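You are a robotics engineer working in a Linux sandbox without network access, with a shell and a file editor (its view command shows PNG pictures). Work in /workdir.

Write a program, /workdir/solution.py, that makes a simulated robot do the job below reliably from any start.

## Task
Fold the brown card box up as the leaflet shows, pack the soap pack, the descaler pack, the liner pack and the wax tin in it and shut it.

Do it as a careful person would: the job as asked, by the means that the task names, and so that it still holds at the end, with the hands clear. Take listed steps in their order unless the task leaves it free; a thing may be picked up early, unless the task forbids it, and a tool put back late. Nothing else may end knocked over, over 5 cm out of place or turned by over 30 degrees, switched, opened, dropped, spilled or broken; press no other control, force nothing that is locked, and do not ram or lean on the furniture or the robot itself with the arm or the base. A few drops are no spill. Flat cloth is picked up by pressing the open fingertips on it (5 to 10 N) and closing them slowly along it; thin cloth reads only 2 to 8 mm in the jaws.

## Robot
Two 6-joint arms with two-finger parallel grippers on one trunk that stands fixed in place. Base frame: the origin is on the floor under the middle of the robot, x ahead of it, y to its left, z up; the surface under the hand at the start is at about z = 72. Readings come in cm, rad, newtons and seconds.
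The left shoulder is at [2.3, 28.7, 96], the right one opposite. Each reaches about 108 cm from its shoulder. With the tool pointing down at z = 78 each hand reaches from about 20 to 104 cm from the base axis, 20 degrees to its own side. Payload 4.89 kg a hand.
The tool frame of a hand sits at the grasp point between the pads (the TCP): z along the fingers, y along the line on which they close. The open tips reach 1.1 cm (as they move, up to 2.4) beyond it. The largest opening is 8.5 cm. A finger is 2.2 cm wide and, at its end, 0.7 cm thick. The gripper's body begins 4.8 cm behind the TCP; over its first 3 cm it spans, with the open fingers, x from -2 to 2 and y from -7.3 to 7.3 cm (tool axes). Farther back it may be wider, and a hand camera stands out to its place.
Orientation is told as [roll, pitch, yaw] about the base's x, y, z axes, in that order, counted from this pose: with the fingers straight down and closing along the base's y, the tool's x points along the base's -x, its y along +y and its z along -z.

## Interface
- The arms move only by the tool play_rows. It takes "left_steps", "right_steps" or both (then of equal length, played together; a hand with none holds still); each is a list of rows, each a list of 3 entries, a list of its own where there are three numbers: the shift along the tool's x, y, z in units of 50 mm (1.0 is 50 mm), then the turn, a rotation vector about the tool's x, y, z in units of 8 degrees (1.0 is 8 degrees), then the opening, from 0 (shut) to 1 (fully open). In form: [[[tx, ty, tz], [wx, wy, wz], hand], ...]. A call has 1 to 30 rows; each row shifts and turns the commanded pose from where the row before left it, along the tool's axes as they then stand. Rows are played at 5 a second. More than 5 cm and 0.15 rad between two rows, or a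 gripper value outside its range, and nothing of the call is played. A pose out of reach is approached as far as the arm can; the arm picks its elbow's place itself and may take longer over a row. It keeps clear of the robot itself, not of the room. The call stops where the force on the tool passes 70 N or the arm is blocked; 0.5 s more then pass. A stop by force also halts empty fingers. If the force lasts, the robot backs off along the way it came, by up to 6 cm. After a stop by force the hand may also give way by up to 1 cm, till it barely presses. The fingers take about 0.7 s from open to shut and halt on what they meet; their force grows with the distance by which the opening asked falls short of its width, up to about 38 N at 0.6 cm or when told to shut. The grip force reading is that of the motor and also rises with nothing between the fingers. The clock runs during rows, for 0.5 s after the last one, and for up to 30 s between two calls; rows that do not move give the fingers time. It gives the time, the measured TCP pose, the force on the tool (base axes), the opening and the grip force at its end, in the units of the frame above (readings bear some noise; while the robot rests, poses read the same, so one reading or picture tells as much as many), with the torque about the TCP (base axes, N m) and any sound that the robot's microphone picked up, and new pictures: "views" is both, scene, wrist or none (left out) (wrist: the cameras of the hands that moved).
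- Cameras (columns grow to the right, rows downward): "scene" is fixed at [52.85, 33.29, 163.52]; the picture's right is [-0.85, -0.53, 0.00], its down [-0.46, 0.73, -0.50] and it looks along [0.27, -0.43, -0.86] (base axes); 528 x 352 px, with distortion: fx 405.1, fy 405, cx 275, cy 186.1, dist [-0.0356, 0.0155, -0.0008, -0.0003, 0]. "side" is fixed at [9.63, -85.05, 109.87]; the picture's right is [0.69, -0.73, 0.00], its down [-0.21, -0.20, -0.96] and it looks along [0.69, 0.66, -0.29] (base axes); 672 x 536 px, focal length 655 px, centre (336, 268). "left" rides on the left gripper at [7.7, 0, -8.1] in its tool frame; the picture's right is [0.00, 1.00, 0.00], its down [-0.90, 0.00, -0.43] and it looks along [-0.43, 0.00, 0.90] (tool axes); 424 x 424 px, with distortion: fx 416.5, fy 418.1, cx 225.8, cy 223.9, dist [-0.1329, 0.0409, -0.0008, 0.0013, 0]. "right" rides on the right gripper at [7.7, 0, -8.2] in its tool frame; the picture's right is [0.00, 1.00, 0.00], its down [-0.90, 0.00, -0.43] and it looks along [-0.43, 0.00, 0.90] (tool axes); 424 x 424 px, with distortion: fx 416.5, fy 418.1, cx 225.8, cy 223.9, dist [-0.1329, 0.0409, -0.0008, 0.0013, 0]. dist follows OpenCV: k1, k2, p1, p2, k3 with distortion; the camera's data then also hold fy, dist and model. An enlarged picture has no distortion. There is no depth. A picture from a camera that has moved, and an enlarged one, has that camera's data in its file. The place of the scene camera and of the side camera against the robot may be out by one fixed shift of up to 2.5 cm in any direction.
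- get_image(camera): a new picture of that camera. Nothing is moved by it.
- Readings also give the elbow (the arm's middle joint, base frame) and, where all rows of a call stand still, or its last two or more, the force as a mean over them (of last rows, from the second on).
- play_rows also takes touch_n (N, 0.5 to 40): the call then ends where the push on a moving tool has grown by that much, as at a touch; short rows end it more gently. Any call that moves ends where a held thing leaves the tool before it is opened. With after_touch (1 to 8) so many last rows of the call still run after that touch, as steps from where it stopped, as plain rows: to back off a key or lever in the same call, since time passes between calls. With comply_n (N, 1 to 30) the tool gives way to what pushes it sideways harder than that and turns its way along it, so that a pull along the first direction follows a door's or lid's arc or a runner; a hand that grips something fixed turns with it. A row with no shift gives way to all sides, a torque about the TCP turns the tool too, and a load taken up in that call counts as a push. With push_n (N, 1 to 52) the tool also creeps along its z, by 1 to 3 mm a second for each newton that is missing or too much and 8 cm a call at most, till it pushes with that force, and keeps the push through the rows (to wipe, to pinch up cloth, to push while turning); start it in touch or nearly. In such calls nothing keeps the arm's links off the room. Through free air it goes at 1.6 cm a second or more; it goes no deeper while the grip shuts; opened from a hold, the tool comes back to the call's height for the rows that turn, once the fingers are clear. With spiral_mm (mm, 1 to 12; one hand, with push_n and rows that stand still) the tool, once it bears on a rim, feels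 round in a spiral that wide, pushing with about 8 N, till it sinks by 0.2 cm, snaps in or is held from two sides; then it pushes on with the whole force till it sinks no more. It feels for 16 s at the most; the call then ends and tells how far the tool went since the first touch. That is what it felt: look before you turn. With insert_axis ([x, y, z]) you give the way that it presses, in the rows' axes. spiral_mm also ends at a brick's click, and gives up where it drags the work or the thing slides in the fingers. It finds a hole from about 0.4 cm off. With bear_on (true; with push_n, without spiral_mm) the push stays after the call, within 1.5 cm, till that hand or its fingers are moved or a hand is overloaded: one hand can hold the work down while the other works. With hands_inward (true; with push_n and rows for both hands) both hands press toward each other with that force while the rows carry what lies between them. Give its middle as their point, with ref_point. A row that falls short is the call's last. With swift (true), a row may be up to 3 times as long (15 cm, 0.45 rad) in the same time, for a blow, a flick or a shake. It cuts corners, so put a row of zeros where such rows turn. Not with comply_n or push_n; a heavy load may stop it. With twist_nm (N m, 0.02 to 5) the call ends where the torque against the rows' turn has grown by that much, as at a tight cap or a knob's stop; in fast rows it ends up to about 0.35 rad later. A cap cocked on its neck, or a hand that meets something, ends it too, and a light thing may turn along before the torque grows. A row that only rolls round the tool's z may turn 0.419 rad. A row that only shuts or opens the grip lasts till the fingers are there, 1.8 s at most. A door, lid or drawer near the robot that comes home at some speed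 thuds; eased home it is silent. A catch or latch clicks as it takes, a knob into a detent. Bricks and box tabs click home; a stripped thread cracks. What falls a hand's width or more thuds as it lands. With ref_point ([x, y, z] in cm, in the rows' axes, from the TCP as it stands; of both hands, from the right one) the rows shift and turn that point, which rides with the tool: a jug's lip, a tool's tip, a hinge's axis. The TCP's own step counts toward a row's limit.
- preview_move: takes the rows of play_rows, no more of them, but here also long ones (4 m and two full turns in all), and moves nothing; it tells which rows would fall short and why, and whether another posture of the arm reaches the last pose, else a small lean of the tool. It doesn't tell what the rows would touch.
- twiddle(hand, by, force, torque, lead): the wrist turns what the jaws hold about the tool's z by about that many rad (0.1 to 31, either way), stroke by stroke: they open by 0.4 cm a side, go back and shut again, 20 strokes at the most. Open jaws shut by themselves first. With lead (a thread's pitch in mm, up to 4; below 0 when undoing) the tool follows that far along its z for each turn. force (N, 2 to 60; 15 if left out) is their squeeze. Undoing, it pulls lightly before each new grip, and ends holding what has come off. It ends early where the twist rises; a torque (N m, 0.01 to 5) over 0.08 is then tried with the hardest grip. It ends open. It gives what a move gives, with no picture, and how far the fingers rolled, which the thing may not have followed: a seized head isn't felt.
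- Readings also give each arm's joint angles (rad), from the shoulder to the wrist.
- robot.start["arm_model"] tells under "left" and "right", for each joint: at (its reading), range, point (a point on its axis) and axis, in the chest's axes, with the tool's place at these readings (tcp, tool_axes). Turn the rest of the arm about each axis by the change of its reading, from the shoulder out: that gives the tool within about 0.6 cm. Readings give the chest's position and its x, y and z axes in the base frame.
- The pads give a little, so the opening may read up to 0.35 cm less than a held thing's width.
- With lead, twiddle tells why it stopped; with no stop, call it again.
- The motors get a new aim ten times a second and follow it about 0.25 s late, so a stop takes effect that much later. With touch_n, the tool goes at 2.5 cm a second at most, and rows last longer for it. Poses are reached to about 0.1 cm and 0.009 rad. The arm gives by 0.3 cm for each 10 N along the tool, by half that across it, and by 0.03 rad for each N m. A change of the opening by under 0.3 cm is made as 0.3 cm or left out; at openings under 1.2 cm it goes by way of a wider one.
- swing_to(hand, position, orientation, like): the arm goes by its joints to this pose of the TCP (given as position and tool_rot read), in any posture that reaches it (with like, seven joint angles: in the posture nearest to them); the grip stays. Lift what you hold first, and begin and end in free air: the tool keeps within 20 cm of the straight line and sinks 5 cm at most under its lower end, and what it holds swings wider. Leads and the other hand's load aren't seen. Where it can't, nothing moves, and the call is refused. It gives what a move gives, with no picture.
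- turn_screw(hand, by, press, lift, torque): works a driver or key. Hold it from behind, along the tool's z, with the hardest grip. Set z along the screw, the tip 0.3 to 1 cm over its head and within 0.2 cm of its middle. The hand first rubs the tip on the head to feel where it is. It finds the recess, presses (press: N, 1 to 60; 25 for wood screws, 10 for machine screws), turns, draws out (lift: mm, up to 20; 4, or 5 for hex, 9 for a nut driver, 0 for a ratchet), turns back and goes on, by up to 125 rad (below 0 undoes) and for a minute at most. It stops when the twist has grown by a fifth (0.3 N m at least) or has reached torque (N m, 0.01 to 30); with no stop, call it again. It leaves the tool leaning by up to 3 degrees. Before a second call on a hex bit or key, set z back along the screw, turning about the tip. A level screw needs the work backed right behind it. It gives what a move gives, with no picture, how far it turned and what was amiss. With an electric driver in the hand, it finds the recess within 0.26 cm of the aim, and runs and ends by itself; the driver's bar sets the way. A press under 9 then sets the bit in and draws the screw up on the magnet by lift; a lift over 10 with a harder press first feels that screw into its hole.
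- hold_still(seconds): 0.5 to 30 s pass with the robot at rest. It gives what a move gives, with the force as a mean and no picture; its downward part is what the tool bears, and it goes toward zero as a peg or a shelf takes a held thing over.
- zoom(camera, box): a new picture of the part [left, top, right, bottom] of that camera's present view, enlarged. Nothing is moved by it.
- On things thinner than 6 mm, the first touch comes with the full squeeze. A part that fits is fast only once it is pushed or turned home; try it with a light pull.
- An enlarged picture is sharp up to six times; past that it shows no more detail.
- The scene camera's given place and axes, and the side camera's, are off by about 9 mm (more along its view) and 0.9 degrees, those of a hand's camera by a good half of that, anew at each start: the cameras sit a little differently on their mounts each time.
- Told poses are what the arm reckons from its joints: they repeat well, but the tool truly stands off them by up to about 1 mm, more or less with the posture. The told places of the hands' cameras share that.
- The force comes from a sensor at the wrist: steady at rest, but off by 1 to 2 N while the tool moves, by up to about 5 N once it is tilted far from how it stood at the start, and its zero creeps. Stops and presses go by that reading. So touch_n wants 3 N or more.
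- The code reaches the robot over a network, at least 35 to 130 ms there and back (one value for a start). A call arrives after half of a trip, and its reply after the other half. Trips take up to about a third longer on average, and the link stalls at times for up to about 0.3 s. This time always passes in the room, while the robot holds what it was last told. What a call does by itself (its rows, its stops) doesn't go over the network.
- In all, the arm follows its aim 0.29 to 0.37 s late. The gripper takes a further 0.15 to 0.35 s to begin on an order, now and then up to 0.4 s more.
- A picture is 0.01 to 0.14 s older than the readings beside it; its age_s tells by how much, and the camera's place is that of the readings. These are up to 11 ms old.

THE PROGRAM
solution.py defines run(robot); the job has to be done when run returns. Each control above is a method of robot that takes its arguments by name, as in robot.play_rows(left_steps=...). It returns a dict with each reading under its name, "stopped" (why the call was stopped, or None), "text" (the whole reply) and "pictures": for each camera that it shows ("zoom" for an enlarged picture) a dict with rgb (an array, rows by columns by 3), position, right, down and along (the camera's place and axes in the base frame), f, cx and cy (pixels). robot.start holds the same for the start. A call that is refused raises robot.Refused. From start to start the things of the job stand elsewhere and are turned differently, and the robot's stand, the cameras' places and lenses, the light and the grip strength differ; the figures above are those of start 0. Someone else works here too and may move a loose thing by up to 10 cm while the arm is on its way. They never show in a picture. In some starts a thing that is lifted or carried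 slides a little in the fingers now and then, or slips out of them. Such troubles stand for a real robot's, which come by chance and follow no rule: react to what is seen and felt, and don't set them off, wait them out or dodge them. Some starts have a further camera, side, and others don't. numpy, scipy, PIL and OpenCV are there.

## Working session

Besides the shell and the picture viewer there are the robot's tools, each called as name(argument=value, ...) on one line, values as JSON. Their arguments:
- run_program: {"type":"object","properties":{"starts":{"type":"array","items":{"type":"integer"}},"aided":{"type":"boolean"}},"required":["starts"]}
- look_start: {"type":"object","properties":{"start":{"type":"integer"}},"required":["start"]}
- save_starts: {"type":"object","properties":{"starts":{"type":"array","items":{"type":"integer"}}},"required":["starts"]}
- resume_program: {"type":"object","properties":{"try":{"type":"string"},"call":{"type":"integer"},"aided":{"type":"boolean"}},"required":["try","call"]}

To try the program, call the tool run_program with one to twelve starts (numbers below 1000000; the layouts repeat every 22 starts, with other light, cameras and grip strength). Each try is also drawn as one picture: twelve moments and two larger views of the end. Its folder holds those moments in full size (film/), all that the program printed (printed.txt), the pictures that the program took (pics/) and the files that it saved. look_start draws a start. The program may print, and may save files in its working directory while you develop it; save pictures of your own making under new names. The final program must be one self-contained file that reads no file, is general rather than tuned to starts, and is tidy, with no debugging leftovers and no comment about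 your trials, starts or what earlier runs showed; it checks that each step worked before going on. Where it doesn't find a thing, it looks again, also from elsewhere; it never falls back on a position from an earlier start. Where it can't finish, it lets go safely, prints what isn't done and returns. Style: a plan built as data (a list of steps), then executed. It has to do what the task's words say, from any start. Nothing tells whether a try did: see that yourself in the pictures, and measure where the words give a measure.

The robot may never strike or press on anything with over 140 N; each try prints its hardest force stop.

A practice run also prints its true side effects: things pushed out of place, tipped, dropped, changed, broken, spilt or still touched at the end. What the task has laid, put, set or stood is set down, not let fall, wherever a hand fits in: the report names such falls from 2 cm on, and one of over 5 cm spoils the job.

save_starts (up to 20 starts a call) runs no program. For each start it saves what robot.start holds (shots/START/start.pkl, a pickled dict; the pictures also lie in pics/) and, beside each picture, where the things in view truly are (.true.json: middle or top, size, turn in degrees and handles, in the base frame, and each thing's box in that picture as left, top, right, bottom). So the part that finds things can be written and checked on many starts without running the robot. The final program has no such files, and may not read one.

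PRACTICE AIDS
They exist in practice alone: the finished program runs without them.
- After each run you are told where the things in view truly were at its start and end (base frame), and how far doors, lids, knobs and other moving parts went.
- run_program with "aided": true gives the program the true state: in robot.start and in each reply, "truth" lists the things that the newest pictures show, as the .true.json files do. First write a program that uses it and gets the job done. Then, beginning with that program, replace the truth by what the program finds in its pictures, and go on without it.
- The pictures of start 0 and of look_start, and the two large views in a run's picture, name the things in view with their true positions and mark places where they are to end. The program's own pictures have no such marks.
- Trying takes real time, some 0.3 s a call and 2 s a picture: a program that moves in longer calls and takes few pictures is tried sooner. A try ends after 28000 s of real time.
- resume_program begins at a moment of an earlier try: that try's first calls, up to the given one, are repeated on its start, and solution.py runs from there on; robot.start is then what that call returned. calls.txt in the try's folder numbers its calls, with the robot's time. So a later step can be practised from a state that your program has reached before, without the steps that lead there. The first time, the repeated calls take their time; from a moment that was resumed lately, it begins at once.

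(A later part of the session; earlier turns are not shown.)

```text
truly, at the start (base frame, cm): brown card box middle [76.2, -20.7, 72.1], turned 130.0 degrees; soap pack middle [62.1, 7.1, 73.0], turned -92.0 degrees; brown card box inside top [76.1, -20.8, 72.3], turned 130.0 degrees; descaler pack middle [63.9, 17.3, 72.9], turned -98.0 degrees; liner pack middle [81.8, 21.0, 73.0], turned -71.0 degrees; wax tin middle [70.6, 4.8, 72.9], turned -34.0 degrees; lift rod middle [73.5, 44.7, 82.8], turned -90.0 degrees; brown card box lid middle [60.0, -34.4, 72.1], turned to 0.0 degrees (shut 90.0, open 0.0); brown card box back wall middle [67.9, -27.7, 72.1], turned to -0.0 degrees (shut 90.0, open 0.0); rod stand middle [73.3, 44.5, 75.0], turned -90.0 degrees; brown card box left lid wing middle [66.3, -42.3, 72.1], turned to 0.0 degrees (shut 90.0, open 0.0); brown card box left back ear middle [75.1, -36.2, 72.1], turned to 0.0 degrees (shut 90.0, open 0.0); brown card box right lid wing middle [53.3, -26.9, 72.1], turned to 0.0 degrees (shut 90.0, open 0.0); brown card box lid flap middle [52.5, -40.8, 72.1], turned to 0.0 degrees (shut 90.0, open 0.0); brown card box right back ear middle [60.8, -19.2, 72.1], turned to 0.0 degrees (shut 90.0, open 0.0); yellow tray middle [54.6, 47.0, 73.4], turned -90.0 degrees
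truly, at the end (base frame, cm): brown card box middle [59.7, -18.3, 72.1], turned -179.0 degrees; soap pack middle [56.4, -15.5, 73.3], turned -89.0 degrees; brown card box inside top [59.7, -18.5, 72.3], turned -179.0 degrees; descaler pack middle [63.0, -21.7, 73.2], turned -179.0 degrees; liner pack middle [63.1, -16.0, 73.3], turned -89.0 degrees; wax tin middle [56.6, -22.2, 73.2], turned -114.0 degrees; lift rod middle [73.5, 44.7, 82.8], turned -90.0 degrees; yellow tray middle [54.6, 47.0, 73.4], turned -90.0 degrees
truly, parts that move: brown card box lid turns from 90 (shut) to 0 (open) degrees: 0 at the start, -0.9 to 94.4 on the way, 94.4 at the end; brown card box back wall turns from 90 (shut) to 0 (open) degrees: -0 at the start, -0.1 to 90.6 on the way, 87.9 at the end; brown card box left lid wing turns from 90 (shut) to 0 (open) degrees: 0 at the start, 0 to 172 on the way, 100.3 at the end; brown card box left back ear turns from 90 (shut) to 0 (open) degrees: 0 at the start, -69.2 to 172 on the way, 93.1 at the end; brown card box right lid wing turns from 90 (shut) to 0 (open) degrees: 0 at the start, 0 to 172 on the way, 99.7 at the end; brown card box lid flap turns from 90 (shut) to 0 (open) degrees: 0 at the start, 0 to 102.6 on the way, 85.4 at the end; brown card box right back ear turns from 90 (shut) to 0 (open) degrees: 0 at the start, -69.2 to 172 on the way, 92.5 at the end; brown card box right side turns from 90 (shut) to 0 (open) degrees: 0 at the start, 0 to 158.7 on the way, 89.7 at the end
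t [30.5 -7.3  1. ] line err=[ 0.1 -0.2 -0.2] at [ 28.5 -31.3   1. ]
[18] bring the box to where both 
  [22] take soap err=[ 0.   0.  -0.2] at [30.6 -7.1  1. ] left tilt 0 w 4.5
  [27] located soap err=[-0.1 -0.2  0.4] at [39.6 -5.7  1. ]
  [42] seen err=(-0.07,-0.26,0.3) rs=58/57
  [53] seen err=(-0.11,-0.09,-0.0)
[53] size the box up with both ha
  [56] seen err=(-0.12,-0.13,-0.1)
  [62] seen err=(0.01,-0.12,-0.4)
[62] raise the right side
  [73] seen err=(-0.04,-0.22,-0.2) rs=81/80 rbe=-32/-33 rfe=-32/-34
[73] raise the left side
  [90] seen err=(0.06,-0.10,-0.1) ls=82/81 lbe=-32/-34 lfe=-32/-33
[90] turn the back ears in
  [102] seen err=(-0.02,-0.15,-0.1) rbe=73/88 lbe=74/91
[102] turn the front ears in
  [114] seen err=(-0.02,-0.17,-0.1) rs=78/80 rfe=74/81 ls=78/81 lfe=74/83
[114] crease the inner wall
  [128] seen err=(0.02,-0.23,0.2) fw=4/0 iw=78/82
[128] raise the front wall and loc
  [149] seen err=(0.02,-0.18,0.0) fw=90/92 wt=81/84 iw=98/95 rs=89/88 rfe=90/90 ls=89/87 lfe=90/90
[149] square the back ears
  [161] seen err=(-0.05,-0.15,0.1) rbe=92/95 lbe=93/95
[161] fold the lid's right wing up
  [179] seen err=(-0.05,-0.14,-0.0) rw=100/113
[179] fold the lid's left wing up
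  [196] seen err=(-0.07,-0.22,0.0) lw=100/100
[196] fold the lid's flap up
  [212] seen err=(-0.07,-0.13,-0.1) flap=46/45
[212] pack the wax tin
  [216] take wax  err=[ 0.1 -0.1  0. ] at [-11.5 -23.    1. ] left tilt 0 w 5.4
  [227] seen err=(-0.10,-0.15,-0.0)
[227] pack the descaler pack
  [231] take desc err=[ 0.1 -0.2  0.3] at [ -5.1 -35.7   1. ] right tilt 0 w 4.2
  [242] seen err=(-0.09,-0.12,-0.1)
[242] pack the soap pack
  [246] take soap err=[ 0.1 -0.   0.2] at [  3.9 -31.4   1. ] left tilt 0 w 4.5
  [257] seen err=(-0.07,-0.16,-0.1)
[257] pack the liner pack
  [261] take line err=[-0.  -0.1 -0.2] at [-23.  -39.1   1. ] left tilt 0 w 4.4
pack the liner pack: stopped in row 16 (left hand): the held thing left the tool; the commanded pose is now the measured one
  [266] seen err=(-0.04,-0.14,-0.1) bw=0/6 lid=-0/-7
  [282] take line err=[-0.1 -0.1  0. ] at [ -6.6 -14.3   1. ] left tilt 0 w 4.4
  [287] located line err=[ 0.1 -0.2 -0.6] at [-13.9 -21.3   1. ]
  [291] take line err=[ 0.1 -0.  -0.3] at [-13.9 -21.2   1. ] left tilt 0 w 4.4
  [302] seen err=(-0.01,-0.12,-0.1)
[302] lift the lid
  [315] seen err=(-0.11,-0.16,-0.3) bw=0/28
[315] shut the lid
  [335] seen err=(-0.05,-0.15,-0.3) bw=88/89 lid=94/93 flap=85/86
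[335] take the hands away
end 336 calls 3134 s sim 868.8

start 33: the program ran to its end; ended at 898 s after 344 calls; force stops 0; side effects: none; picture: runs/048_start33/film.png
truly, at the start (base frame, cm): brown card box middle [74.8, -16.8, 72.1], turned -157.0 degrees; soap pack middle [70.5, 25.4, 73.0], turned 55.0 degrees; brown card box inside top [74.9, -17.0, 72.3], turned -157.0 degrees; descaler pack middle [67.8, 13.6, 72.9], turned -48.0 degrees; liner pack middle [84.5, 13.4, 73.0], turned 71.0 degrees; wax tin middle [94.6, 10.3, 72.9], turned -114.0 degrees; lift rod middle [78.4, 39.7, 82.8], turned -90.0 degrees; rod stand middle [78.3, 39.5, 75.0], turned -90.0 degrees; brown card box right side middle [64.5, -21.1, 72.1], turned to 0.0 degrees (shut 90.0, open 0.0); brown card box right back ear middle [68.8, -31.1, 72.1], turned to 0.0 degrees (shut 90.0, open 0.0); yellow tray middle [59.6, 42.0, 73.4], turned -90.0 degrees; brown card box right front ear middle [60.3, -11.0, 72.1], turned to -0.0 degrees (shut 90.0, open 0.0); pedal pad middle [74.8, 49.5, 72.5], turned -90.0 degrees; brown card box right lid wing middle [73.8, -40.6, 72.1], turned to 0.0 degrees (shut 90.0, open 0.0); hinge bracket middle [82.6, 49.6, 74.0], turned -90.0 degrees; brown card box back wall middle [79.0, -26.9, 72.1], turned to -0.0 degrees (shut 90.0, open 0.0)
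truly, at the end (base frame, cm): brown card box middle [62.1, -20.3, 72.1], turned -179.0 degrees; soap pack middle [58.9, -17.5, 73.3], turned -89.0 degrees; brown card box inside top [62.1, -20.5, 72.3], turned -179.0 degrees; descaler pack middle [65.4, -23.6, 73.2], turned 1.0 degrees; liner pack middle [65.3, -17.5, 73.3], turned -89.0 degrees; wax tin middle [59.1, -24.3, 73.2], turned 172.0 degrees; yellow tray middle [59.6, 42.0, 73.4], turned -90.0 degrees; lift rod middle [78.4, 39.7, 82.8], turned -90.0 degrees
truly, parts that move: brown card box right side turns from 90 (shut) to 0 (open) degrees: 0 at the start, 0 to 157.9 on the way, 89.6 at the end; brown card box right back ear turns from 90 (shut) to 0 (open) degrees: 0 at the start, -66.2 to 172 on the way, 91 at the end; brown card box right front ear turns from 90 (shut) to 0 (open) degrees: -0 at the start, -66.2 to 143 on the way, 89.6 at the end; brown card box right lid wing turns from 90 (shut) to 0 (open) degrees: 0 at the start, 0 to 172 on the way, 99.2 at the end; brown card box back wall turns from 90 (shut) to 0 (open) degrees: -0 at the start, -0.2 to 90.6 on the way, 87.7 at the end; brown card box front wall turns from 90 (shut) to 0 (open) degrees: -0 at the start, -0.1 to 91.3 on the way, 89.5 at the end; brown card box left side turns from 90 (shut) to 0 (open) degrees: 0 at the start, 0 to 159.3 on the way, 89.6 at the end; brown card box left front ear turns from 90 (shut) to 0 (open) degrees: -0 at the start, -72.6 to 140.3 on the way, 89.6 at the end
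[-28.9 -17.2   0.9] desc err=[-0.   0.1 -0.6] at [ -5.4 -30.6   0.9] soap err=[-0.1  0.1  0.2] at [-12.5 -40.5   1. ] line err=[-0.   0.1 -0.2] at [-20.8 -24.    1. ]
[18] bring the box to where both 
  [35] seen err=(-0.11,0.02,-0.1) rs=57/54
  [46] seen err=(-0.07,0.02,0.2)
[46] size the box up with both ha
  [49] seen err=(-0.05,0.02,0.2)
  [55] seen err=(-0.11,-0.01,0.3)
[55] raise the right side
  [66] seen err=(-0.09,0.01,0.4) rs=81/80 rbe=-32/-32 rfe=-32/-32
[66] raise the left side
  [82] seen err=(-0.14,0.01,-0.5) ls=83/82 lbe=-34/-36 lfe=-34/-35
[82] turn the back ears in
  [94] seen err=(-0.09,-0.01,-0.5) rbe=76/84 lbe=73/80
[94] turn the front ears in
  [106] seen err=(-0.08,-0.02,-0.5) rs=77/80 rfe=75/83 ls=80/82 lfe=74/79
[106] crease the inner wall
  [121] seen err=(-0.14,0.09,-0.1) fw=3/0 iw=77/82
[121] raise the front wall and loc
  [142] seen err=(-0.15,-0.02,-0.2) fw=90/92 wt=80/84 iw=100/95 rs=89/88 rfe=90/90 ls=89/88 lfe=90/90
[142] square the back ears
  [155] seen err=(-0.13,0.05,0.3) rbe=93/94 lbe=93/94
[155] fold the lid's right wing up
  [173] seen err=(-0.19,-0.02,0.2) rw=100/99
[173] fold the lid's left wing up
  [190] seen err=(-0.14,-0.02,0.1) lw=101/101
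[190] fold the lid's flap up
  [207] seen err=(-0.13,-0.12,0.1) flap=46/48
[207] pack the wax tin
  [211] take wax  err=[-0.1  0.1  0. ] at [-33.4 -30.1   0.9] right tilt 42 w 5.4
  [216] located wax  err=[-0.   0.2  0. ] at [-21.8 -23.    0.9]
  [220] take wax  err=[ 0. -0.  0.] at [-21.8 -22.9   1. ] left tilt 0 w 5.4
  [231] seen err=(-0.12,-0.15,0.1)
[231] pack the descaler pack
  [235] take desc err=[-0.1  0.1  0. ] at [ -6.7 -33.9   1. ] right tilt 0 w 4.2
pack the descaler pack: the box has moved
  [243] seen err=(-0.12,-0.15,0.1) lw=101/110
  [259] take desc err=[-0.   0.  -0.3] at [ -4.7 -14.    1. ] left tilt 0 w 4.2
  [264] located desc err=[-0.1  0.  -0.5] at [-13.7 -23.1   0.9]
  [268] take desc err=[0.  0.1 0.6] at [-13.6 -23.    1. ] left tilt 0 w 4.2
  [280] seen err=(-0.12,-0.16,0.1)
[280] pack the soap pack
  [284] take soap err=[-0.  -0.   0.3] at [ -9.7 -45.7   1. ] left tilt 0 w 4.5
  [295] seen err=(-0.12,-0.15,0.0)
[295] pack the liner pack
  [299] take line err=[-0.   0.1  0. ] at [-23.4 -33.4   1. ] left tilt 0 w 4.4
  [310] seen err=(-0.12,-0.14,0.0)
[310] lift the lid
  [323] seen err=(-0.06,-0.12,-0.2) bw=0/26
[323] shut the lid
  [343] seen err=(-0.08,0.01,-0.1) bw=88/88 lid=95/93 flap=85/86
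[343] take the hands away
end 344 calls 3284 s sim 898.2

start 34: the program ran to its end; ended at 895 s after 349 calls; force stops 0; side effects: none; picture: runs/048_start34/film.png
truly, at the start (base frame, cm): brown card box middle [81.8, -18.3, 72.1], turned 143.0 degrees; soap pack middle [67.6, 9.3, 73.0], turned -8.0 degrees; brown card box inside top [81.7, -18.5, 72.3], turned 143.0 degrees; descaler pack middle [81.1, 24.7, 72.9], turned 95.0 degrees; liner pack middle [69.8, 17.8, 73.0], turned -69.0 degrees; wax tin middle [58.6, 14.5, 72.9], turned 26.0 degrees; lift rod middle [73.5, 49.7, 82.8], turned -90.0 degrees; rod stand middle [73.3, 49.5, 75.0], turned -90.0 degrees; leaflet middle [96.9, 27.2, 85.3], turned -85.0 degrees; yellow tray middle [54.6, 52.0, 73.4], turned -90.0 degrees; brown card box right back ear middle [66.4, -20.4, 72.1], turned to 0.0 degrees (shut 90.0, open 0.0); brown card box right lid wing middle [60.8, -29.6, 72.1], turned to 0.0 degrees (shut 90.0, open 0.0); brown card box right side middle [72.9, -11.7, 72.1], turned to 0.0 degrees (shut 90.0, open 0.0); pedal pad middle [69.8, 59.5, 72.5], turned -90.0 degrees; brown card box lid middle [69.1, -35.3, 72.1], turned to 0.0 degrees (shut 90.0, open 0.0); brown card box back wall middle [75.3, -27.1, 72.1], turned to -0.0 degrees (shut 90.0, open 0.0)
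truly, at the end (base frame, cm): brown card box middle [59.6, -10.6, 72.1], turned -179.0 degrees; soap pack middle [56.4, -7.9, 73.3], turned -89.0 degrees; brown card box inside top [59.6, -10.7, 72.3], turned -179.0 degrees; descaler pack middle [62.9, -13.9, 73.2], turned -179.0 degrees; liner pack middle [62.7, -7.8, 73.3], turned -89.0 degrees; wax tin middle [56.7, -15.0, 73.2], turned 75.0 degrees; lift rod middle [73.5, 49.7, 82.8], turned -90.0 degrees; yellow tray middle [54.6, 52.0, 73.4], turned -90.0 degrees
truly, parts that move: brown card box right back ear turns from 90 (shut) to 0 (open) degrees: 0 at the start, -73.3 to 172 on the way, 90.4 at the end; brown card box right lid wing turns from 90 (shut) to 0 (open) degrees: 0 at the start, 0 to 172 on the way, 99.7 at the end; brown card box right side turns from 90 (shut) to 0 (open) degrees: 0 at the start, 0 to 159.5 on the way, 89.6 at the end; brown card box lid turns from 90 (shut) to 0 (open) degrees: 0 at the start, -0.9 to 94.7 on the way, 94.7 at the end; brown card box back wall turns from 90 (shut) to 0 (open) degrees: -0 at the start, -0.8 to 90.6 on the way, 87.7 at the end; brown card box right front ear turns from 90 (shut) to 0 (open) degrees: -0 at the start, -73.3 to 142.1 on the way, 89.6 at the end; brown card box front wall turns from 90 (shut) to 0 (open) degrees: -0 at the start, -0.1 to 91.2 on the way, 89.5 at the end; brown card box wall top turns from 90 (shut) to 0 (open) degrees: -0 at the start, -0 to 81 on the way, 80 at the end
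3 -0.   0.2] at [ 31.3 -21.8   1. ]
[18] bring the box to where both 
  [22] take wax  err=[0.1 0.  0. ] at [ 38.1 -12.3   0.9] left tilt 0 w 5.4
  [27] located wax  err=[ 0.2 -0.1  0. ] at [ 42.  -17.9   0.9]
  [31] take soap err=[-0.   0.1  0.4] at [ 27.8 -13.5   1. ] left tilt 0 w 4.5
  [36] located soap err=[-0.  -0.1 -0.2] at [47.5 -8.8  1. ]
  [51] seen err=(0.08,-0.04,0.5) rs=58/55
  [62] seen err=(0.06,0.01,0.3)
[62] size the box up with both ha
  [65] seen err=(0.07,-0.01,0.3)
  [71] seen err=(0.17,-0.03,0.1)
[71] raise the right side
  [83] seen err=(0.08,-0.00,0.2) rs=84/82 rbe=-35/-37 rfe=-35/-36
[83] raise the left side
  [99] seen err=(0.06,0.00,0.2) ls=82/81 lbe=-32/-32 lfe=-32/-32
[99] turn the back ears in
  [111] seen err=(0.11,-0.04,0.3) rbe=74/78 lbe=75/89
[111] turn the front ears in
  [123] seen err=(0.11,-0.04,0.2) rs=80/82 rfe=74/82 ls=78/81 lfe=74/82
[123] crease the inner wall
  [138] seen err=(0.08,-0.03,0.4) iw=77/79
[138] raise the front wall and loc
  [159] seen err=(0.07,-0.10,0.3) fw=90/94 wt=80/84 iw=99/95 rs=89/88 rfe=90/90 ls=89/89 lfe=90/90
[159] square the back ears
  [171] seen err=(0.11,-0.07,0.4) rbe=92/95 lbe=93/95
[171] fold the lid's right wing up
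  [187] seen err=(-0.03,-0.05,0.4) rw=100/112
[187] fold the lid's left wing up
  [204] seen err=(-0.03,-0.03,0.3) lw=100/102
[204] fold the lid's flap up
  [220] seen err=(0.00,-0.09,0.3) flap=47/46
[220] pack the wax tin
  [224] take wax  err=[0.1 0.  0. ] at [ -0.4 -31.6   0.9] right tilt 0 w 5.4
  [235] seen err=(0.03,-0.07,0.2)
[235] pack the descaler pack
  [239] take desc err=[ 0.1  0.1 -0.4] at [-22.6 -34.8   1. ] left tilt 0 w 4.2
pack the descaler pack: the descaler pack is not in the fingers
  [249] seen err=(0.01,-0.10,0.3)
  [265] take desc err=[ 0.1 -0.1 -0.4] at [-14.6   2.5   1. ] left tilt 0 w 4.2
  [270] located desc err=[ 0.1 -0.   0.2] at [-23.8  -5.2   0.9]
  [274] take desc err=[ 0.1 -0.2  0.3] at [-23.8  -5.3   1. ] right tilt 0 w 4.2
  [285] seen err=(0.00,-0.07,0.3)
[285] pack the soap pack
  [289] take soap err=[ 0.1 -0.  -0.4] at [  9.6 -27.9   1. ] left tilt 0 w 4.5
  [300] seen err=(-0.00,-0.07,0.2)
[300] pack the liner pack
  [304] take line err=[-0.   0.1 -0.1] at [-11.3 -28.1   1. ] left tilt 0 w 4.4
  [315] seen err=(0.00,-0.09,0.2)
[315] lift the lid
  [328] seen err=(0.09,0.01,0.1) bw=0/19
[328] shut the lid
  [348] seen err=(0.04,0.01,0.2) bw=88/89 lid=95/93 flap=85/86 lbe=90/95
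[348] take the hands away
end 349 calls 3184 s sim 894.8

start 40: the program ran to its end; ended at 845 s after 327 calls; force stops 0; side effects: none; picture: runs/048_start40/film.png
truly, at the start (base frame, cm): brown card box middle [81.4, -25.3, 72.1], turned 146.0 degrees; soap pack middle [63.1, -2.3, 73.0], turned 129.0 degrees; brown card box inside top [81.3, -25.5, 72.3], turned 146.0 degrees; descaler pack middle [92.8, 14.7, 72.9], turned 179.0 degrees; liner pack middle [94.2, -0.7, 73.0], turned 158.0 degrees; wax tin middle [80.3, 13.3, 72.9], turned 25.0 degrees; lift rod middle [78.4, 39.7, 82.8], turned -90.0 degrees; brown card box right back ear middle [66.2, -28.2, 72.1], turned to 0.0 degrees (shut 90.0, open 0.0); brown card box right lid wing middle [61.1, -37.7, 72.1], turned to 0.0 degrees (shut 90.0, open 0.0); brown card box lid middle [69.7, -43.0, 72.1], turned to 0.0 degrees (shut 90.0, open 0.0); brown card box back wall middle [75.4, -34.4, 72.1], turned to -0.0 degrees (shut 90.0, open 0.0); yellow tray middle [59.6, 42.0, 73.4], turned -90.0 degrees; brown card box right side middle [72.1, -19.2, 72.1], turned to 0.0 degrees (shut 90.0, open 0.0); brown card box lid flap middle [64.2, -51.3, 72.1], turned to 0.0 degrees (shut 90.0, open 0.0); rod stand middle [78.3, 39.5, 75.0], turned -90.0 degrees; brown card box left lid wing middle [77.9, -48.9, 72.1], turned to 0.0 degrees (shut 90.0, open 0.0)
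truly, at the end (base frame, cm): brown card box middle [63.7, -21.0, 72.1], turned -176.0 degrees; soap pack middle [60.2, -18.3, 73.3], turned 93.0 degrees; brown card box inside top [63.7, -21.1, 72.3], turned -176.0 degrees; descaler pack middle [67.1, -23.9, 73.2], turned -176.0 degrees; liner pack middle [66.3, -18.0, 73.3], turned 93.0 degrees; wax tin middle [60.6, -25.0, 73.2], turned -60.0 degrees; yellow tray middle [59.6, 42.0, 73.4], turned -90.0 degrees; lift rod middle [78.4, 39.7, 82.8], turned -90.0 degrees
truly, parts that move: brown card box right back ear turns from 90 (shut) to 0 (open) degrees: 0 at the start, -70.2 to 172 on the way, 89.4 at the end; brown card box right lid wing turns from 90 (shut) to 0 (open) degrees: 0 at the start, 0 to 172 on the way, 98.8 at the end; brown card box lid turns from 90 (shut) to 0 (open) degrees: 0 at the start, -0.9 to 93.9 on the way, 93.9 at the end; brown card box back wall turns from 90 (shut) to 0 (open) degrees: -0 at the start, -0.2 to 90.6 on the way, 87.9 at the end; brown card box right side turns from 90 (shut) to 0 (open) degrees: 0 at the start, 0 to 158.5 on the way, 89.5 at the end; brown card box lid flap turns from 90 (shut) to 0 (open) degrees: 0 at the start, 0 to 101 on the way, 85.8 at the end; brown card box left lid wing turns from 90 (shut) to 0 (open) degrees: 0 at the start, 0 to 172 on the way, 99.9 at the end; brown card box right front ear turns from 90 (shut) to 0 (open) degrees: -0 at the start, -70.2 to 141.3 on the way, 89.6 at the end
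wax  err=[ 0.2 -0.   0. ] at [ 22.3 -31.7   0.9] desc err=[ 0.1 -0.2  0. ] at [ 12.6 -39.7   0.9] soap err=[ 0.  -0.  -0.2] at [28.  -9.2  1. ] line err=[ 0.2 -0.1  0.5] at [  3.  -27.7   1. ]
[18] bring the box to where both 
  [22] take soap err=[-0.1  0.2 -0.3] at [28.  -9.3  1. ] left tilt 0 w 4.5
  [27] located soap err=[-0.   0.1  0.8] at [ 26.5 -21.2   1. ]
  [31] take line err=[ 0.1 -0.2 -0.1] at [  3.  -27.7   1. ] right tilt 32 w 4.4
  [36] located line err=[ 0.2 -0.1  0.1] at [ 15.9 -23.9   1. ]
  [54] seen err=(-0.02,-0.05,-0.3) ls=58/58
  [65] seen err=(-0.02,0.13,0.3)
[65] size the box up with both ha
  [68] seen err=(-0.01,0.09,0.3)
  [74] seen err=(0.11,0.09,0.1)
[74] raise the right side
  [91] seen err=(-0.01,0.09,0.2) rs=83/82 rbe=-33/-35 rfe=-33/-34
[91] raise the left side
  [101] seen err=(0.10,0.09,0.2) ls=80/79 lbe=-26/-30 lfe=-26/-26
[101] turn the back ears in
  [114] seen err=(0.04,0.12,0.2) rbe=75/93 lbe=74/89
[114] turn the front ears in
  [126] seen err=(0.10,0.07,0.2) rs=80/82 rfe=74/82 ls=76/79 lfe=73/82
[126] crease the inner wall
  [140] seen err=(0.05,0.00,-0.4) iw=76/78
[140] raise the front wall and loc
  [161] seen err=(0.11,-0.01,0.1) fw=90/93 wt=81/84 iw=98/95 rs=89/88 rfe=90/90 ls=89/89 lfe=90/90
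[161] square the back ears
  [174] seen err=(0.10,0.03,-0.5) rbe=92/94 lbe=93/94
[174] fold the lid's right wing up
  [192] seen err=(0.02,0.06,0.4) rw=100/100
[192] fold the lid's left wing up
  [210] seen err=(-0.10,0.16,0.8) lw=100/102
[210] fold the lid's flap up
  [227] seen err=(-0.11,0.24,-0.1) flap=50/42
[227] pack the wax tin
  [231] take wax  err=[0.  0.1 0. ] at [-19.4 -33.    1. ] left tilt 0 w 5.4
  [242] seen err=(-0.11,0.20,-0.2)
[242] pack the descaler pack
  [246] take desc err=[-0.1  0.1 -0.4] at [-31.9 -33.5   1. ] left tilt 20 w 4.2
  [251] located desc err=[ 0.1  0.2 -0.2] at [ -2.3 -33.7   0.9]
  [255] take desc err=[ 0.1 -0.1 -0.1] at [ -2.2 -33.8   1. ] right tilt 0 w 4.2
  [266] seen err=(-0.13,0.21,-0.2)
[266] pack the soap pack
  [270] take soap err=[-0.1  0.2 -0.6] at [ -9.8 -27.2   1. ] left tilt 0 w 4.5
  [281] seen err=(-0.13,0.23,-0.2)
[281] pack the liner pack
  [285] take line err=[ 0.1 -0.   0. ] at [-19.6 -23.    1. ] left tilt 0 w 4.4
  [296] seen err=(-0.12,0.22,-0.1)
[296] lift the lid
  [307] seen err=(-0.11,0.24,0.3) bw=0/19
[307] shut the lid
  [326] seen err=(-0.08,0.06,-0.4) bw=88/90 lid=94/93 flap=86/86 rbe=89/94 lbe=90/94
[326] take the hands away
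end 327 calls 2983 s sim 844.9

start 41: the program ran to its end; ended at 879 s after 336 calls; force stops 0; side effects: none; picture: runs/048_start41/film.png
truly, at the start (base frame, cm): brown card box middle [68.2, -33.9, 72.1], turned 89.0 degrees; soap pack middle [69.3, 7.5, 73.0], turned 69.0 degrees; brown card box inside top [68.1, -33.9, 72.3], turned 89.0 degrees; descaler pack middle [61.5, -8.7, 72.9], turned -130.0 degrees; liner pack middle [74.6, -11.0, 73.0], turned -22.0 degrees; wax tin middle [79.3, 3.6, 72.9], turned 56.0 degrees; brown card box back wall middle [57.4, -33.6, 72.1], turned to -0.0 degrees (shut 90.0, open 0.0); lift rod middle [73.4, 24.7, 82.8], turned -90.0 degrees; brown card box left back ear middle [57.1, -44.7, 72.1], turned to 0.0 degrees (shut 90.0, open 0.0); brown card box left side middle [67.9, -45.0, 72.1], turned to 0.0 degrees (shut 90.0, open 0.0); brown card box right back ear middle [57.7, -22.5, 72.1], turned to 0.0 degrees (shut 90.0, open 0.0); brown card box right side middle [68.5, -22.8, 72.1], turned to 0.0 degrees (shut 90.0, open 0.0); brown card box lid middle [47.0, -33.4, 72.1], turned to -0.0 degrees (shut 90.0, open 0.0); yellow tray middle [54.6, 27.0, 73.4], turned -90.0 degrees; brown card box front wall middle [79.1, -34.2, 72.1], turned to -0.0 degrees (shut 90.0, open 0.0); brown card box left lid wing middle [46.4, -43.4, 72.1], turned to 0.0 degrees (shut 90.0, open 0.0)
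truly, at the end (base frame, cm): brown card box middle [60.2, -20.9, 72.1], turned -177.0 degrees; soap pack middle [57.0, -18.3, 73.3], turned 94.0 degrees; brown card box inside top [60.2, -21.1, 72.3], turned -177.0 degrees; descaler pack middle [63.8, -24.1, 73.2], turned -176.0 degrees; liner pack middle [63.4, -18.1, 73.3], turned 94.0 degrees; wax tin middle [57.6, -25.3, 73.2], turned 120.0 degrees; pedal lever middle [56.4, 44.0, 72.8], turned -90.0 degrees; yellow tray middle [54.6, 27.0, 73.4], turned -90.0 degrees; lift rod middle [73.4, 24.7, 82.8], turned -90.0 degrees
truly, parts that move: brown card box back wall turns from 90 (shut) to 0 (open) degrees: -0 at the start, -1.1 to 90.6 on the way, 87.6 at the end; brown card box left back ear turns from 90 (shut) to 0 (open) degrees: 0 at the start, -51.5 to 172 on the way, 89.8 at the end; brown card box left side turns from 90 (shut) to 0 (open) degrees: 0 at the start, 0 to 153.8 on the way, 89.5 at the end; brown card box right back ear turns from 90 (shut) to 0 (open) degrees: 0 at the start, -71 to 172 on the way, 89.8 at the end; brown card box right side turns from 90 (shut) to 0 (open) degrees: 0 at the start, 0 to 158.8 on the way, 89.5 at the end; brown card box lid turns from 90 (shut) to 0 (open) degrees: -0 at the start, -0.9 to 94.1 on the way, 94.1 at the end; brown card box front wall turns from 90 (shut) to 0 (open) degrees: -0 at the start, -0.1 to 91.3 on the way, 89.6 at the end; brown card box left lid wing turns from 90 (shut) to 0 (open) degrees: 0 at the start, 0 to 172 on the way, 100 at the end
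the four th
  [18] survey err=(0.05,0.06,-0.5)
  home [ 58.4 -20. ] edge 39.7 wax  err=[0.2 0.1 0. ] at [ 37.7 -10.1   0.9] desc err=[ 0.2 -0.1 -0.6] at [25.   7.4  0.9] soap err=[0.  0.  0.4] at [41.4  0.   1. ] line err=[ 0.2  0.1 -0.2] at [23.  -5.8  1. ]
[18] bring the box to where both 
  [22] take desc err=[-0.   0.1 -0.7] at [24.9  7.3  1. ] left tilt 0 w 4.2
  [28] located desc err=[ 0.1 -0.  -0.4] at [ 65.5 -22.9   0.9]
  [32] take line err=[ 0.1 -0.  -0. ] at [23.  -5.8  1. ] right tilt 0 w 4.4
  [37] located line err=[ 0.   0.2 -0.3] at [38.2 22.4  1. ]
  [55] seen err=(-0.01,0.09,-0.3) ls=60/57
  [65] seen err=(-0.02,0.01,-0.2)
[65] size the box up with both ha
  [68] seen err=(-0.02,0.04,-0.2)
  [74] seen err=(-0.00,0.03,-0.2)
[74] raise the right side
  [91] seen err=(0.04,0.00,-0.2) rs=83/82 rbe=-34/-35 rfe=-34/-34
[91] raise the left side
  [101] seen err=(0.09,0.00,-0.1) ls=81/80 lbe=-31/-31 lfe=-31/-31
[101] turn the back ears in
  [114] seen err=(0.00,0.08,0.0) rbe=74/86 lbe=75/89
[114] turn the front ears in
  [126] seen err=(0.00,0.09,0.0) rfe=74/79 ls=77/80 lfe=76/82
[126] crease the inner wall
  [141] seen err=(0.04,0.06,0.2) fw=3/0 iw=77/81
[141] raise the front wall and loc
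  [162] seen err=(0.05,0.06,0.1) fw=90/92 wt=79/84 iw=100/95 rs=89/88 rfe=90/90 ls=89/88 lfe=90/90
[162] square the back ears
  [175] seen err=(0.06,0.07,0.1) rbe=92/95 lbe=93/95
[175] fold the lid's right wing up
  [193] seen err=(0.03,0.00,-0.1) rw=100/99
[193] fold the lid's left wing up
  [210] seen err=(0.02,-0.00,-0.1) lw=100/99
[210] fold the lid's flap up
  [226] seen err=(0.02,0.03,-0.1) flap=49/50
[226] pack the wax tin
  [230] take wax  err=[0.2 0.1 0. ] at [-20.5 -23.6   0.9] right tilt 0 w 5.4
  [241] seen err=(0.00,0.02,-0.0)
[241] pack the descaler pack
  [245] take desc err=[ 0.1 -0.  -0.3] at [-35.6 -50.1   1. ] left tilt 0 w 4.2
  [257] seen err=(0.01,0.01,-0.0)
[257] pack the soap pack
  [261] take soap err=[0.1 0.1 0.6] at [-10.6 -27.9   1. ] right tilt 0 w 4.5
  [272] seen err=(0.05,0.03,-0.1)
[272] pack the liner pack
  [276] take line err=[ 0.1  0.1 -0.3] at [ 11.8 -26.5   1. ] right tilt 0 w 4.4
  [287] seen err=(0.03,0.02,-0.1)
pack the liner pack: the liner pack is not seen on its spot
  [290] seen err=(0.02,0.01,-0.0)
[302] lift the lid
  [315] seen err=(-0.00,-0.01,0.2) bw=0/20
[315] shut the lid
  [335] seen err=(0.00,0.17,0.3) bw=88/86 lid=94/88 flap=85/86 rbe=90/95 lbe=90/95
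[335] take the hands away
end 336 calls 3288 s sim 879.4

start 43: the program ran to its end; ended at 833 s after 316 calls; force stops 0; side effects: none; picture: runs/048_start43/film.png
truly, at the start (base frame, cm): brown card box middle [61.6, -32.6, 72.1], turned 84.0 degrees; soap pack middle [75.6, -8.1, 73.0], turned -140.0 degrees; brown card box inside top [61.4, -32.6, 72.3], turned 84.0 degrees; descaler pack middle [68.2, 4.8, 72.9], turned -147.0 degrees; liner pack middle [87.9, -9.7, 73.0], turned 62.0 degrees; wax tin middle [86.1, -19.4, 72.9], turned 55.0 degrees; lift rod middle [73.4, 24.7, 82.8], turned -90.0 degrees; rod stand middle [73.3, 24.5, 75.0], turned -90.0 degrees; yellow tray middle [54.6, 27.0, 73.4], turned -90.0 degrees; pedal pad middle [69.8, 34.5, 72.5], turned -90.0 degrees; hinge bracket middle [77.6, 34.6, 74.0], turned -90.0 degrees; brown card box back wall middle [50.8, -31.5, 72.1], turned to -0.0 degrees (shut 90.0, open 0.0); brown card box left side middle [60.5, -43.7, 72.1], turned to -0.0 degrees (shut 90.0, open 0.0); brown card box left back ear middle [49.7, -42.6, 72.1], turned to 0.0 degrees (shut 90.0, open 0.0); brown card box front wall middle [72.4, -33.7, 72.1], turned to -0.0 degrees (shut 90.0, open 0.0); brown card box right side middle [62.8, -21.6, 72.1], turned to -0.0 degrees (shut 90.0, open 0.0)
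truly, at the end (base frame, cm): brown card box middle [60.2, -20.5, 72.1], turned 180.0 degrees; soap pack middle [56.9, -17.7, 73.3], turned -90.0 degrees; brown card box inside top [60.2, -20.6, 72.3], turned 180.0 degrees; descaler pack middle [63.3, -24.1, 73.2], turned -180.0 degrees; liner pack middle [63.2, -18.0, 73.3], turned 90.0 degrees; wax tin middle [56.9, -24.6, 73.2], turned 144.0 degrees; pedal lever middle [56.4, 44.0, 72.8], turned -90.0 degrees; yellow tray middle [54.6, 27.0, 73.4], turned -90.0 degrees; lift rod middle [73.4, 24.7, 82.8], turned -90.0 degrees
truly, parts that move: brown card box back wall turns from 90 (shut) to 0 (open) degrees: -0 at the start, -0.1 to 90.6 on the way, 88 at the end; brown card box left side turns from 90 (shut) to 0 (open) degrees: -0 at the start, -0 to 159.4 on the way, 89.6 at the end; brown card box left back ear turns from 90 (shut) to 0 (open) degrees: 0 at the start, -72.9 to 172 on the way, 89.9 at the end; brown card box front wall turns from 90 (shut) to 0 (open) degrees: -0 at the start, -0.1 to 91.5 on the way, 89.5 at the end; brown card box right side turns from 90 (shut) to 0 (open) degrees: -0 at the start, -0 to 158.6 on the way, 89.6 at the end; brown card box right back ear turns from 90 (shut) to 0 (open) degrees: 0 at the start, -68.7 to 172 on the way, 89.5 at the end; brown card box right lid wing turns from 90 (shut) to 0 (open) degrees: 0 at the start, 0 to 172 on the way, 99.6 at the end; brown card box lid turns from 90 (shut) to 0 (open) degrees: -0 at the start, -1 to 94.4 on the way, 94.4 at the end
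[0] find the box and the four th
  [18] survey err=(-0.18,0.05,0.1)
  home [ 58.4 -20. ] edge 39.7 wax  err=[-0.1 -0.   0. ] at [ 15.6 -23.2   0.9] desc err=[-0.1 -0.  -0.5] at [37.9 -2.9  0.9] soap err=[-0.2 -0.   0.2] at [ 25.8 -11.6   1. ] line err=[-0.1  0.1 -0.3] at [ 25.5 -24.    1. ]
[18] bring the box to where both 
  [22] take desc err=[ 0.1 -0.1  0.5] at [38.  -2.8  1. ] right tilt 0 w 4.2
  [27] located desc err=[-0.   0.1 -0.4] at [38.1 -3.6  0.9]
  [31] take soap err=[-0.2 -0.  -0.1] at [ 25.9 -11.5   1. ] left tilt 0 w 4.5
  [36] located soap err=[-0.2 -0.   0.3] at [ 29.1 -14.8   1. ]
  [53] seen err=(-0.25,0.07,0.1) rs=58/56
  [64] seen err=(-0.14,-0.08,-0.3)
[64] size the box up with both ha
  [67] seen err=(-0.15,-0.07,-0.2)
  [73] seen err=(-0.16,-0.06,-0.2)
[73] raise the right side
  [84] seen err=(-0.15,-0.06,-0.1) rs=81/80 rbe=-32/-34 rfe=-32/-33
[84] raise the left side
  [100] seen err=(-0.15,-0.07,0.1) ls=83/82 lbe=-34/-36 lfe=-34/-35
[100] turn the back ears in
  [112] seen err=(-0.14,-0.01,0.1) rbe=75/79 lbe=73/85
[112] turn the front ears in
  [124] seen err=(-0.24,-0.03,0.1) rs=77/80 rfe=74/78 ls=80/82 lfe=73/80
[124] crease the inner wall
  [138] seen err=(-0.16,-0.00,0.4) fw=3/0 iw=78/82
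[138] raise the front wall and loc
  [160] seen err=(-0.17,-0.05,0.3) fw=90/91 wt=80/84 iw=100/95 rs=89/88 rfe=90/90 ls=89/88 lfe=90/90
[160] square the back ears
  [172] seen err=(-0.16,-0.01,-0.2) rbe=92/95 lbe=93/95
[172] fold the lid's right wing up
  [189] seen err=(-0.26,-0.00,-0.4) rw=100/112
[189] fold the lid's left wing up
  [206] seen err=(-0.21,-0.07,-0.4) lw=101/99
[206] fold the lid's flap up
  [222] seen err=(-0.21,-0.05,-0.4) flap=47/48
[222] pack the wax tin
  [226] take wax  err=[0.  0.1 0. ] at [-26.6  -0.8   0.9] right tilt 0 w 5.4
  [237] seen err=(-0.21,-0.08,-0.4)
[237] pack the descaler pack
  [241] take desc err=[ 0.1 -0.  -0.4] at [ -9.6 -25.5   1. ] right tilt 0 w 4.2
  [252] seen err=(-0.23,-0.06,-0.4)
[252] pack the soap pack
  [256] take soap err=[-0.1 -0.   0.3] at [-19.9 -15.1   1. ] right tilt 0 w 4.5
  [267] seen err=(-0.19,-0.07,-0.5)
[267] pack the liner pack
  [271] take line err=[ 0.1  0.1 -0.4] at [-28.3 -10.6   1. ] right tilt 0 w 4.4
  [282] seen err=(-0.19,-0.05,-0.4)
[282] lift the lid
  [295] seen err=(-0.26,-0.04,-0.2) bw=0/18
[295] shut the lid
  [315] seen err=(-0.08,0.15,-0.2) bw=88/87 lid=94/88 flap=85/86 rbe=90/95 lbe=90/95
[315] take the hands away
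end 316 calls 2984 s sim 833.1

start 42: the program ran to its end; ended at 846 s after 324 calls; force stops 0; side effects: none; picture: runs/048_start42/film.png
truly, at the start (base frame, cm): brown card box middle [77.1, -26.7, 72.1], turned -133.0 degrees; soap pack middle [84.8, 4.0, 73.0], turned 134.0 degrees; brown card box inside top [77.2, -26.9, 72.3], turned -133.0 degrees; descaler pack middle [100.7, 4.5, 72.9], turned 61.0 degrees; liner pack middle [71.0, -2.1, 73.0], turned -8.0 degrees; wax tin middle [84.5, 17.6, 72.9], turned -133.0 degrees; brown card box right side middle [69.5, -34.9, 72.1], turned to 0.0 degrees (shut 90.0, open 0.0); brown card box right front ear middle [61.5, -27.4, 72.1], turned to -0.0 degrees (shut 90.0, open 0.0); brown card box right back ear middle [77.4, -42.2, 72.1], turned to 0.0 degrees (shut 90.0, open 0.0); brown card box front wall middle [69.1, -19.3, 72.1], turned to -0.0 degrees (shut 90.0, open 0.0); yellow tray middle [64.6, 37.0, 73.4], turned -90.0 degrees; lift rod middle [83.4, 34.7, 82.8], turned -90.0 degrees; brown card box wall top middle [67.1, -17.4, 72.1], turned to -0.0 degrees (shut 90.0, open 0.0); brown card box inner wall middle [65.1, -15.6, 72.1], turned to 0.0 degrees (shut 90.0, open 0.0); brown card box back wall middle [85.1, -34.2, 72.1], turned to -0.0 degrees (shut 90.0, open 0.0); brown card box right lid wing middle [86.0, -48.8, 72.1], turned to 0.0 degrees (shut 90.0, open 0.0)
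truly, at the end (base frame, cm): brown card box middle [67.3, -16.7, 72.1], turned -178.0 degrees; soap pack middle [64.0, -13.9, 73.3], turned 92.0 degrees; brown card box inside top [67.3, -16.9, 72.3], turned -178.0 degrees; descaler pack middle [70.8, -20.2, 73.2], turned 2.0 degrees; liner pack middle [70.5, -14.0, 73.3], turned 92.0 degrees; wax tin middle [64.3, -20.7, 73.2], turned 139.0 degrees
truly, parts that move: brown card box right side turns from 90 (shut) to 0 (open) degrees: 0 at the start, 0 to 159.3 on the way, 89.5 at the end; brown card box right front ear turns from 90 (shut) to 0 (open) degrees: -0 at the start, -72.9 to 143.3 on the way, 89.6 at the end; brown card box right back ear turns from 90 (shut) to 0 (open) degrees: 0 at the start, -72.8 to 172 on the way, 91.8 at the end; brown card box front wall turns from 90 (shut) to 0 (open) degrees: -0 at the start, -0.1 to 91.5 on the way, 89.5 at the end; brown card box wall top turns from 90 (shut) to 0 (open) degrees: -0 at the start, -0.2 to 80.4 on the way, 78.6 at the end; brown card box inner wall turns from 90 (shut) to 0 (open) degrees: 0 at the start, 0 to 148.3 on the way, 100.4 at the end; brown card box back wall turns from 90 (shut) to 0 (open) degrees: -0 at the start, -0.3 to 90.6 on the way, 87.8 at the end; brown card box right lid wing turns from 90 (shut) to 0 (open) degrees: 0 at the start, 0 to 172 on the way, 99.6 at the end
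[0] find the box and the four th
  [18] survey err=(-0.09,0.00,0.0)
  home [ 65.4 -16. ] edge 49.7 wax  err=[0.  0.1 0. ] at [-37.5 -24.7   0.9] desc err=[-0.1  0.1 -0.9] at [-39.   -3.9   0.9] soap err=[-0.2 -0.  -0.4] at [-27.8 -15.2   1. ] line err=[ 0.   0.2 -0. ] at [-13.9 -21.2   1. ]
[18] bring the box to where both 
  [22] take line err=[-0.   0.1  0.2] at [-13.8 -21.1   1. ] right tilt 0 w 4.4
  [27] located line err=[-0.1  0.2  0. ] at [-26.2 -27.    1. ]
  [45] seen err=(-0.10,0.04,0.1) rs=58/56
  [56] seen err=(0.03,0.06,-0.5)
[56] size the box up with both ha
  [59] seen err=(0.01,0.05,-0.5)
  [65] seen err=(-0.03,-0.03,-0.5)
[65] raise the right side
  [77] seen err=(-0.08,-0.07,-0.3) rs=83/82 rbe=-35/-36 rfe=-35/-35
[77] raise the left side
  [93] seen err=(-0.03,-0.01,-0.3) ls=82/81 lbe=-32/-32 lfe=-32/-33
[93] turn the back ears in
  [106] seen err=(-0.08,-0.04,-0.2) rbe=75/80 lbe=74/82
[106] turn the front ears in
  [118] seen err=(-0.05,-0.07,-0.2) rs=80/82 rfe=75/80 ls=79/81 lfe=73/80
[118] crease the inner wall
  [133] seen err=(-0.12,0.01,0.0) iw=77/81
[133] raise the front wall and loc
  [157] seen err=(-0.01,-0.04,0.0) fw=90/91 wt=79/84 iw=100/95 rs=89/88 rfe=90/90 ls=89/88 lfe=90/90
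[157] square the back ears
  [170] seen err=(-0.04,-0.04,-0.1) rbe=92/93 lbe=93/95
[170] fold the lid's right wing up
  [187] seen err=(-0.12,-0.03,-0.1) rw=100/100
[187] fold the lid's left wing up
  [204] seen err=(-0.08,-0.01,-0.2) lw=100/101
[204] fold the lid's flap up
  [221] seen err=(-0.08,-0.12,-0.2) flap=46/49
[221] pack the wax tin
  [225] take wax  err=[ 0.2 -0.   0. ] at [-18.6 -33.7   1. ] left tilt 0 w 5.4
  [236] seen err=(-0.08,-0.14,-0.2)
[236] pack the descaler pack
  [240] take desc err=[ 0.2 -0.2 -0. ] at [-34.2 -20.2   1. ] left tilt 32 w 6.6
  [245] located desc err=[-0.  -0.1 -0.2] at [  1.1 -32.1   0.9]
  [249] take desc err=[-0.1 -0.   0.2] at [  1.1 -32.1   1. ] right tilt 0 w 4.2
  [260] seen err=(-0.09,-0.10,-0.2)
[260] pack the soap pack
  [264] take soap err=[ 0.1 -0.1  0.1] at [-18.3 -20.1   1. ] left tilt 0 w 4.5
  [275] seen err=(-0.08,-0.10,-0.2)
[275] pack the liner pack
  [279] take line err=[-0.  -0.   0.2] at [ -8.9 -27.5   1. ] right tilt 0 w 4.4
  [290] seen err=(-0.05,-0.11,-0.2)
[290] lift the lid
  [303] seen err=(-0.05,-0.15,-0.2) bw=0/18
[303] shut the lid
  [323] seen err=(-0.06,0.20,0.1) bw=88/85 lid=94/90 flap=86/86
[323] take the hands away
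end 324 calls 3122 s sim 845.7

start 37: the program ran to its end; ended at 838 s after 307 calls; force stops 0; side effects: none; picture: runs/048_start37/film.png
truly, at the start (base frame, cm): brown card box middle [82.3, -26.1, 72.1], turned -140.0 degrees; soap pack middle [63.3, -5.1, 73.0], turned -116.0 degrees; brown card box inside top [82.4, -26.3, 72.3], turned -140.0 degrees; descaler pack middle [80.4, 20.2, 72.9], turned -82.0 degrees; liner pack middle [77.1, 4.7, 73.0], turned 14.0 degrees; wax tin middle [65.5, 10.6, 72.9], turned -94.0 degrees; lift rod middle [63.4, 39.7, 82.8], turned -90.0 degrees; rod stand middle [63.3, 39.5, 75.0], turned -90.0 degrees; hinge bracket middle [67.6, 49.6, 74.0], turned -90.0 degrees; pedal pad middle [59.8, 49.5, 72.5], turned -90.0 degrees; brown card box right side middle [73.8, -33.4, 72.1], turned to 0.0 degrees (shut 90.0, open 0.0); brown card box right front ear middle [66.7, -25.0, 72.1], turned to -0.0 degrees (shut 90.0, open 0.0); hinge pin middle [65.3, 60.8, 72.8], turned -90.0 degrees; brown card box right back ear middle [80.9, -41.6, 72.1], turned to 0.0 degrees (shut 90.0, open 0.0); leaflet middle [99.2, 12.0, 85.3], turned -90.0 degrees; yellow tray middle [44.6, 42.0, 73.4], turned -90.0 degrees
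truly, at the end (base frame, cm): brown card box middle [58.5, -20.0, 72.1], turned -179.0 degrees; soap pack middle [55.2, -17.3, 73.3], turned 91.0 degrees; brown card box inside top [58.5, -20.1, 72.3], turned -179.0 degrees; descaler pack middle [62.0, -23.2, 73.2], turned 2.0 degrees; liner pack middle [61.7, -17.0, 73.3], turned -89.0 degrees; wax tin middle [55.6, -24.0, 73.2], turned -152.0 degrees; lift rod middle [63.4, 39.7, 82.8], turned -90.0 degrees; yellow tray middle [44.6, 42.0, 73.4], turned -90.0 degrees; rod stand middle [63.3, 39.5, 75.0], turned -90.0 degrees; pedal lever middle [46.4, 59.0, 72.8], turned -90.0 degrees; pedal pad middle [59.8, 49.5, 72.5], turned -90.0 degrees
truly, parts that move: brown card box right side turns from 90 (shut) to 0 (open) degrees: 0 at the start, 0 to 159.3 on the way, 89.6 at the end; brown card box right front ear turns from 90 (shut) to 0 (open) degrees: -0 at the start, -72.9 to 143.1 on the way, 89.6 at the end; brown card box right back ear turns from 90 (shut) to 0 (open) degrees: 0 at the start, -72.9 to 172 on the way, 89.9 at the end; brown card box left side turns from 90 (shut) to 0 (open) degrees: 0 at the start, 0 to 159.4 on the way, 89.6 at the end; brown card box front wall turns from 90 (shut) to 0 (open) degrees: -0 at the start, -0.1 to 91.2 on the way, 89.5 at the end; brown card box left front ear turns from 90 (shut) to 0 (open) degrees: -0 at the start, -73.2 to 141.4 on the way, 89.6 at the end; brown card box wall top turns from 90 (shut) to 0 (open) degrees: -0 at the start, -0 to 81 on the way, 79.2 at the end; brown card box inner wall turns from 90 (shut) to 0 (open) degrees: 0 at the start, 0 to 147.7 on the way, 99.8 at the end
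[0] find the box and the four th
  [18] survey err=(0.01,0.10,0.5)
  home [ 57.4 -20. ] edge 29.7 wax  err=[0.  0.1 0. ] at [-11.  -38.8   0.9] desc err=[0.1 0.2 0.2] at [-28.5 -36.4   0.9] soap err=[0.1 0.1 0. ] at [  0.9 -28.2   1. ] line err=[0.1 0.2 0.1] at [-16.  -26.7   1. ]
[18] bring the box to where both 
  [22] take soap err=[-0.   0.1 -0.1] at [  0.8 -28.2   1. ] left tilt 0 w 4.5
  [27] located soap err=[ 0.1  0.1 -0.6] at [  2.5 -48.2   1. ]
  [44] seen err=(0.03,0.14,-0.4) rs=59/54
  [55] seen err=(-0.03,-0.03,-0.4)
[55] size the box up with both ha
  [58] seen err=(-0.01,-0.00,-0.4)
  [64] seen err=(-0.07,0.02,-0.3)
[64] raise the right side
  [76] seen err=(-0.03,0.09,-0.2) rs=84/83 rbe=-35/-37 rfe=-35/-35
[76] raise the left side
  [92] seen err=(-0.08,0.08,-0.1) ls=84/83 lbe=-35/-36 lfe=-35/-36
[92] turn the back ears in
  [105] seen err=(-0.02,0.06,-0.1) rbe=75/81 lbe=74/77
[105] turn the front ears in
  [117] seen err=(-0.02,0.04,-0.1) rs=80/83 rfe=75/81 ls=80/83 lfe=77/81
[117] crease the inner wall
  [131] seen err=(-0.06,0.10,0.0) iw=77/80
[131] raise the front wall and loc
  [152] seen err=(-0.06,0.04,0.3) fw=90/92 wt=79/84 iw=100/95 rs=89/88 rfe=90/90 ls=89/88 lfe=90/90
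[152] square the back ears
  [164] seen err=(0.03,0.07,-0.4) rbe=93/95 lbe=93/93
[164] fold the lid's right wing up
  [180] seen err=(-0.10,-0.03,0.6) rw=100/100
[180] fold the lid's left wing up
  [198] seen err=(-0.04,-0.01,0.5) lw=101/101
[198] fold the lid's flap up
  [213] seen err=(-0.04,-0.08,0.5) flap=48/51
[213] pack the wax tin
  [217] take wax  err=[ 0.  -0.1  0. ] at [ -7.9 -30.3   0.9] left tilt 0 w 5.4
  [228] seen err=(-0.03,-0.06,0.5)
[228] pack the descaler pack
  [232] take desc err=[ 0.  -0.1  0.2] at [-23.  -39.6   1. ] left tilt 0 w 4.2
  [243] seen err=(-0.04,-0.05,0.5)
[243] pack the soap pack
  [247] take soap err=[-0.1 -0.  -0.4] at [  8.3 -29.3   1. ] right tilt 0 w 4.5
  [258] seen err=(-0.08,-0.07,0.5)
[258] pack the liner pack
  [262] take line err=[ 0.1  0.  -0.4] at [-19.5 -24.1   1. ] left tilt 0 w 4.4
  [273] seen err=(-0.04,-0.06,0.5)
[273] lift the lid
  [286] seen err=(-0.02,-0.02,0.4) bw=0/19
[286] shut the lid
  [306] seen err=(-0.02,0.11,0.5) bw=88/87 lid=95/88 flap=85/86 rbe=90/95 lbe=90/93
[306] take the hands away
end 307 calls 3174 s sim 837.4

start 36: the program ran to its end; ended at 872 s after 327 calls; force stops 0; side effects: none; picture: runs/048_start36/film.png
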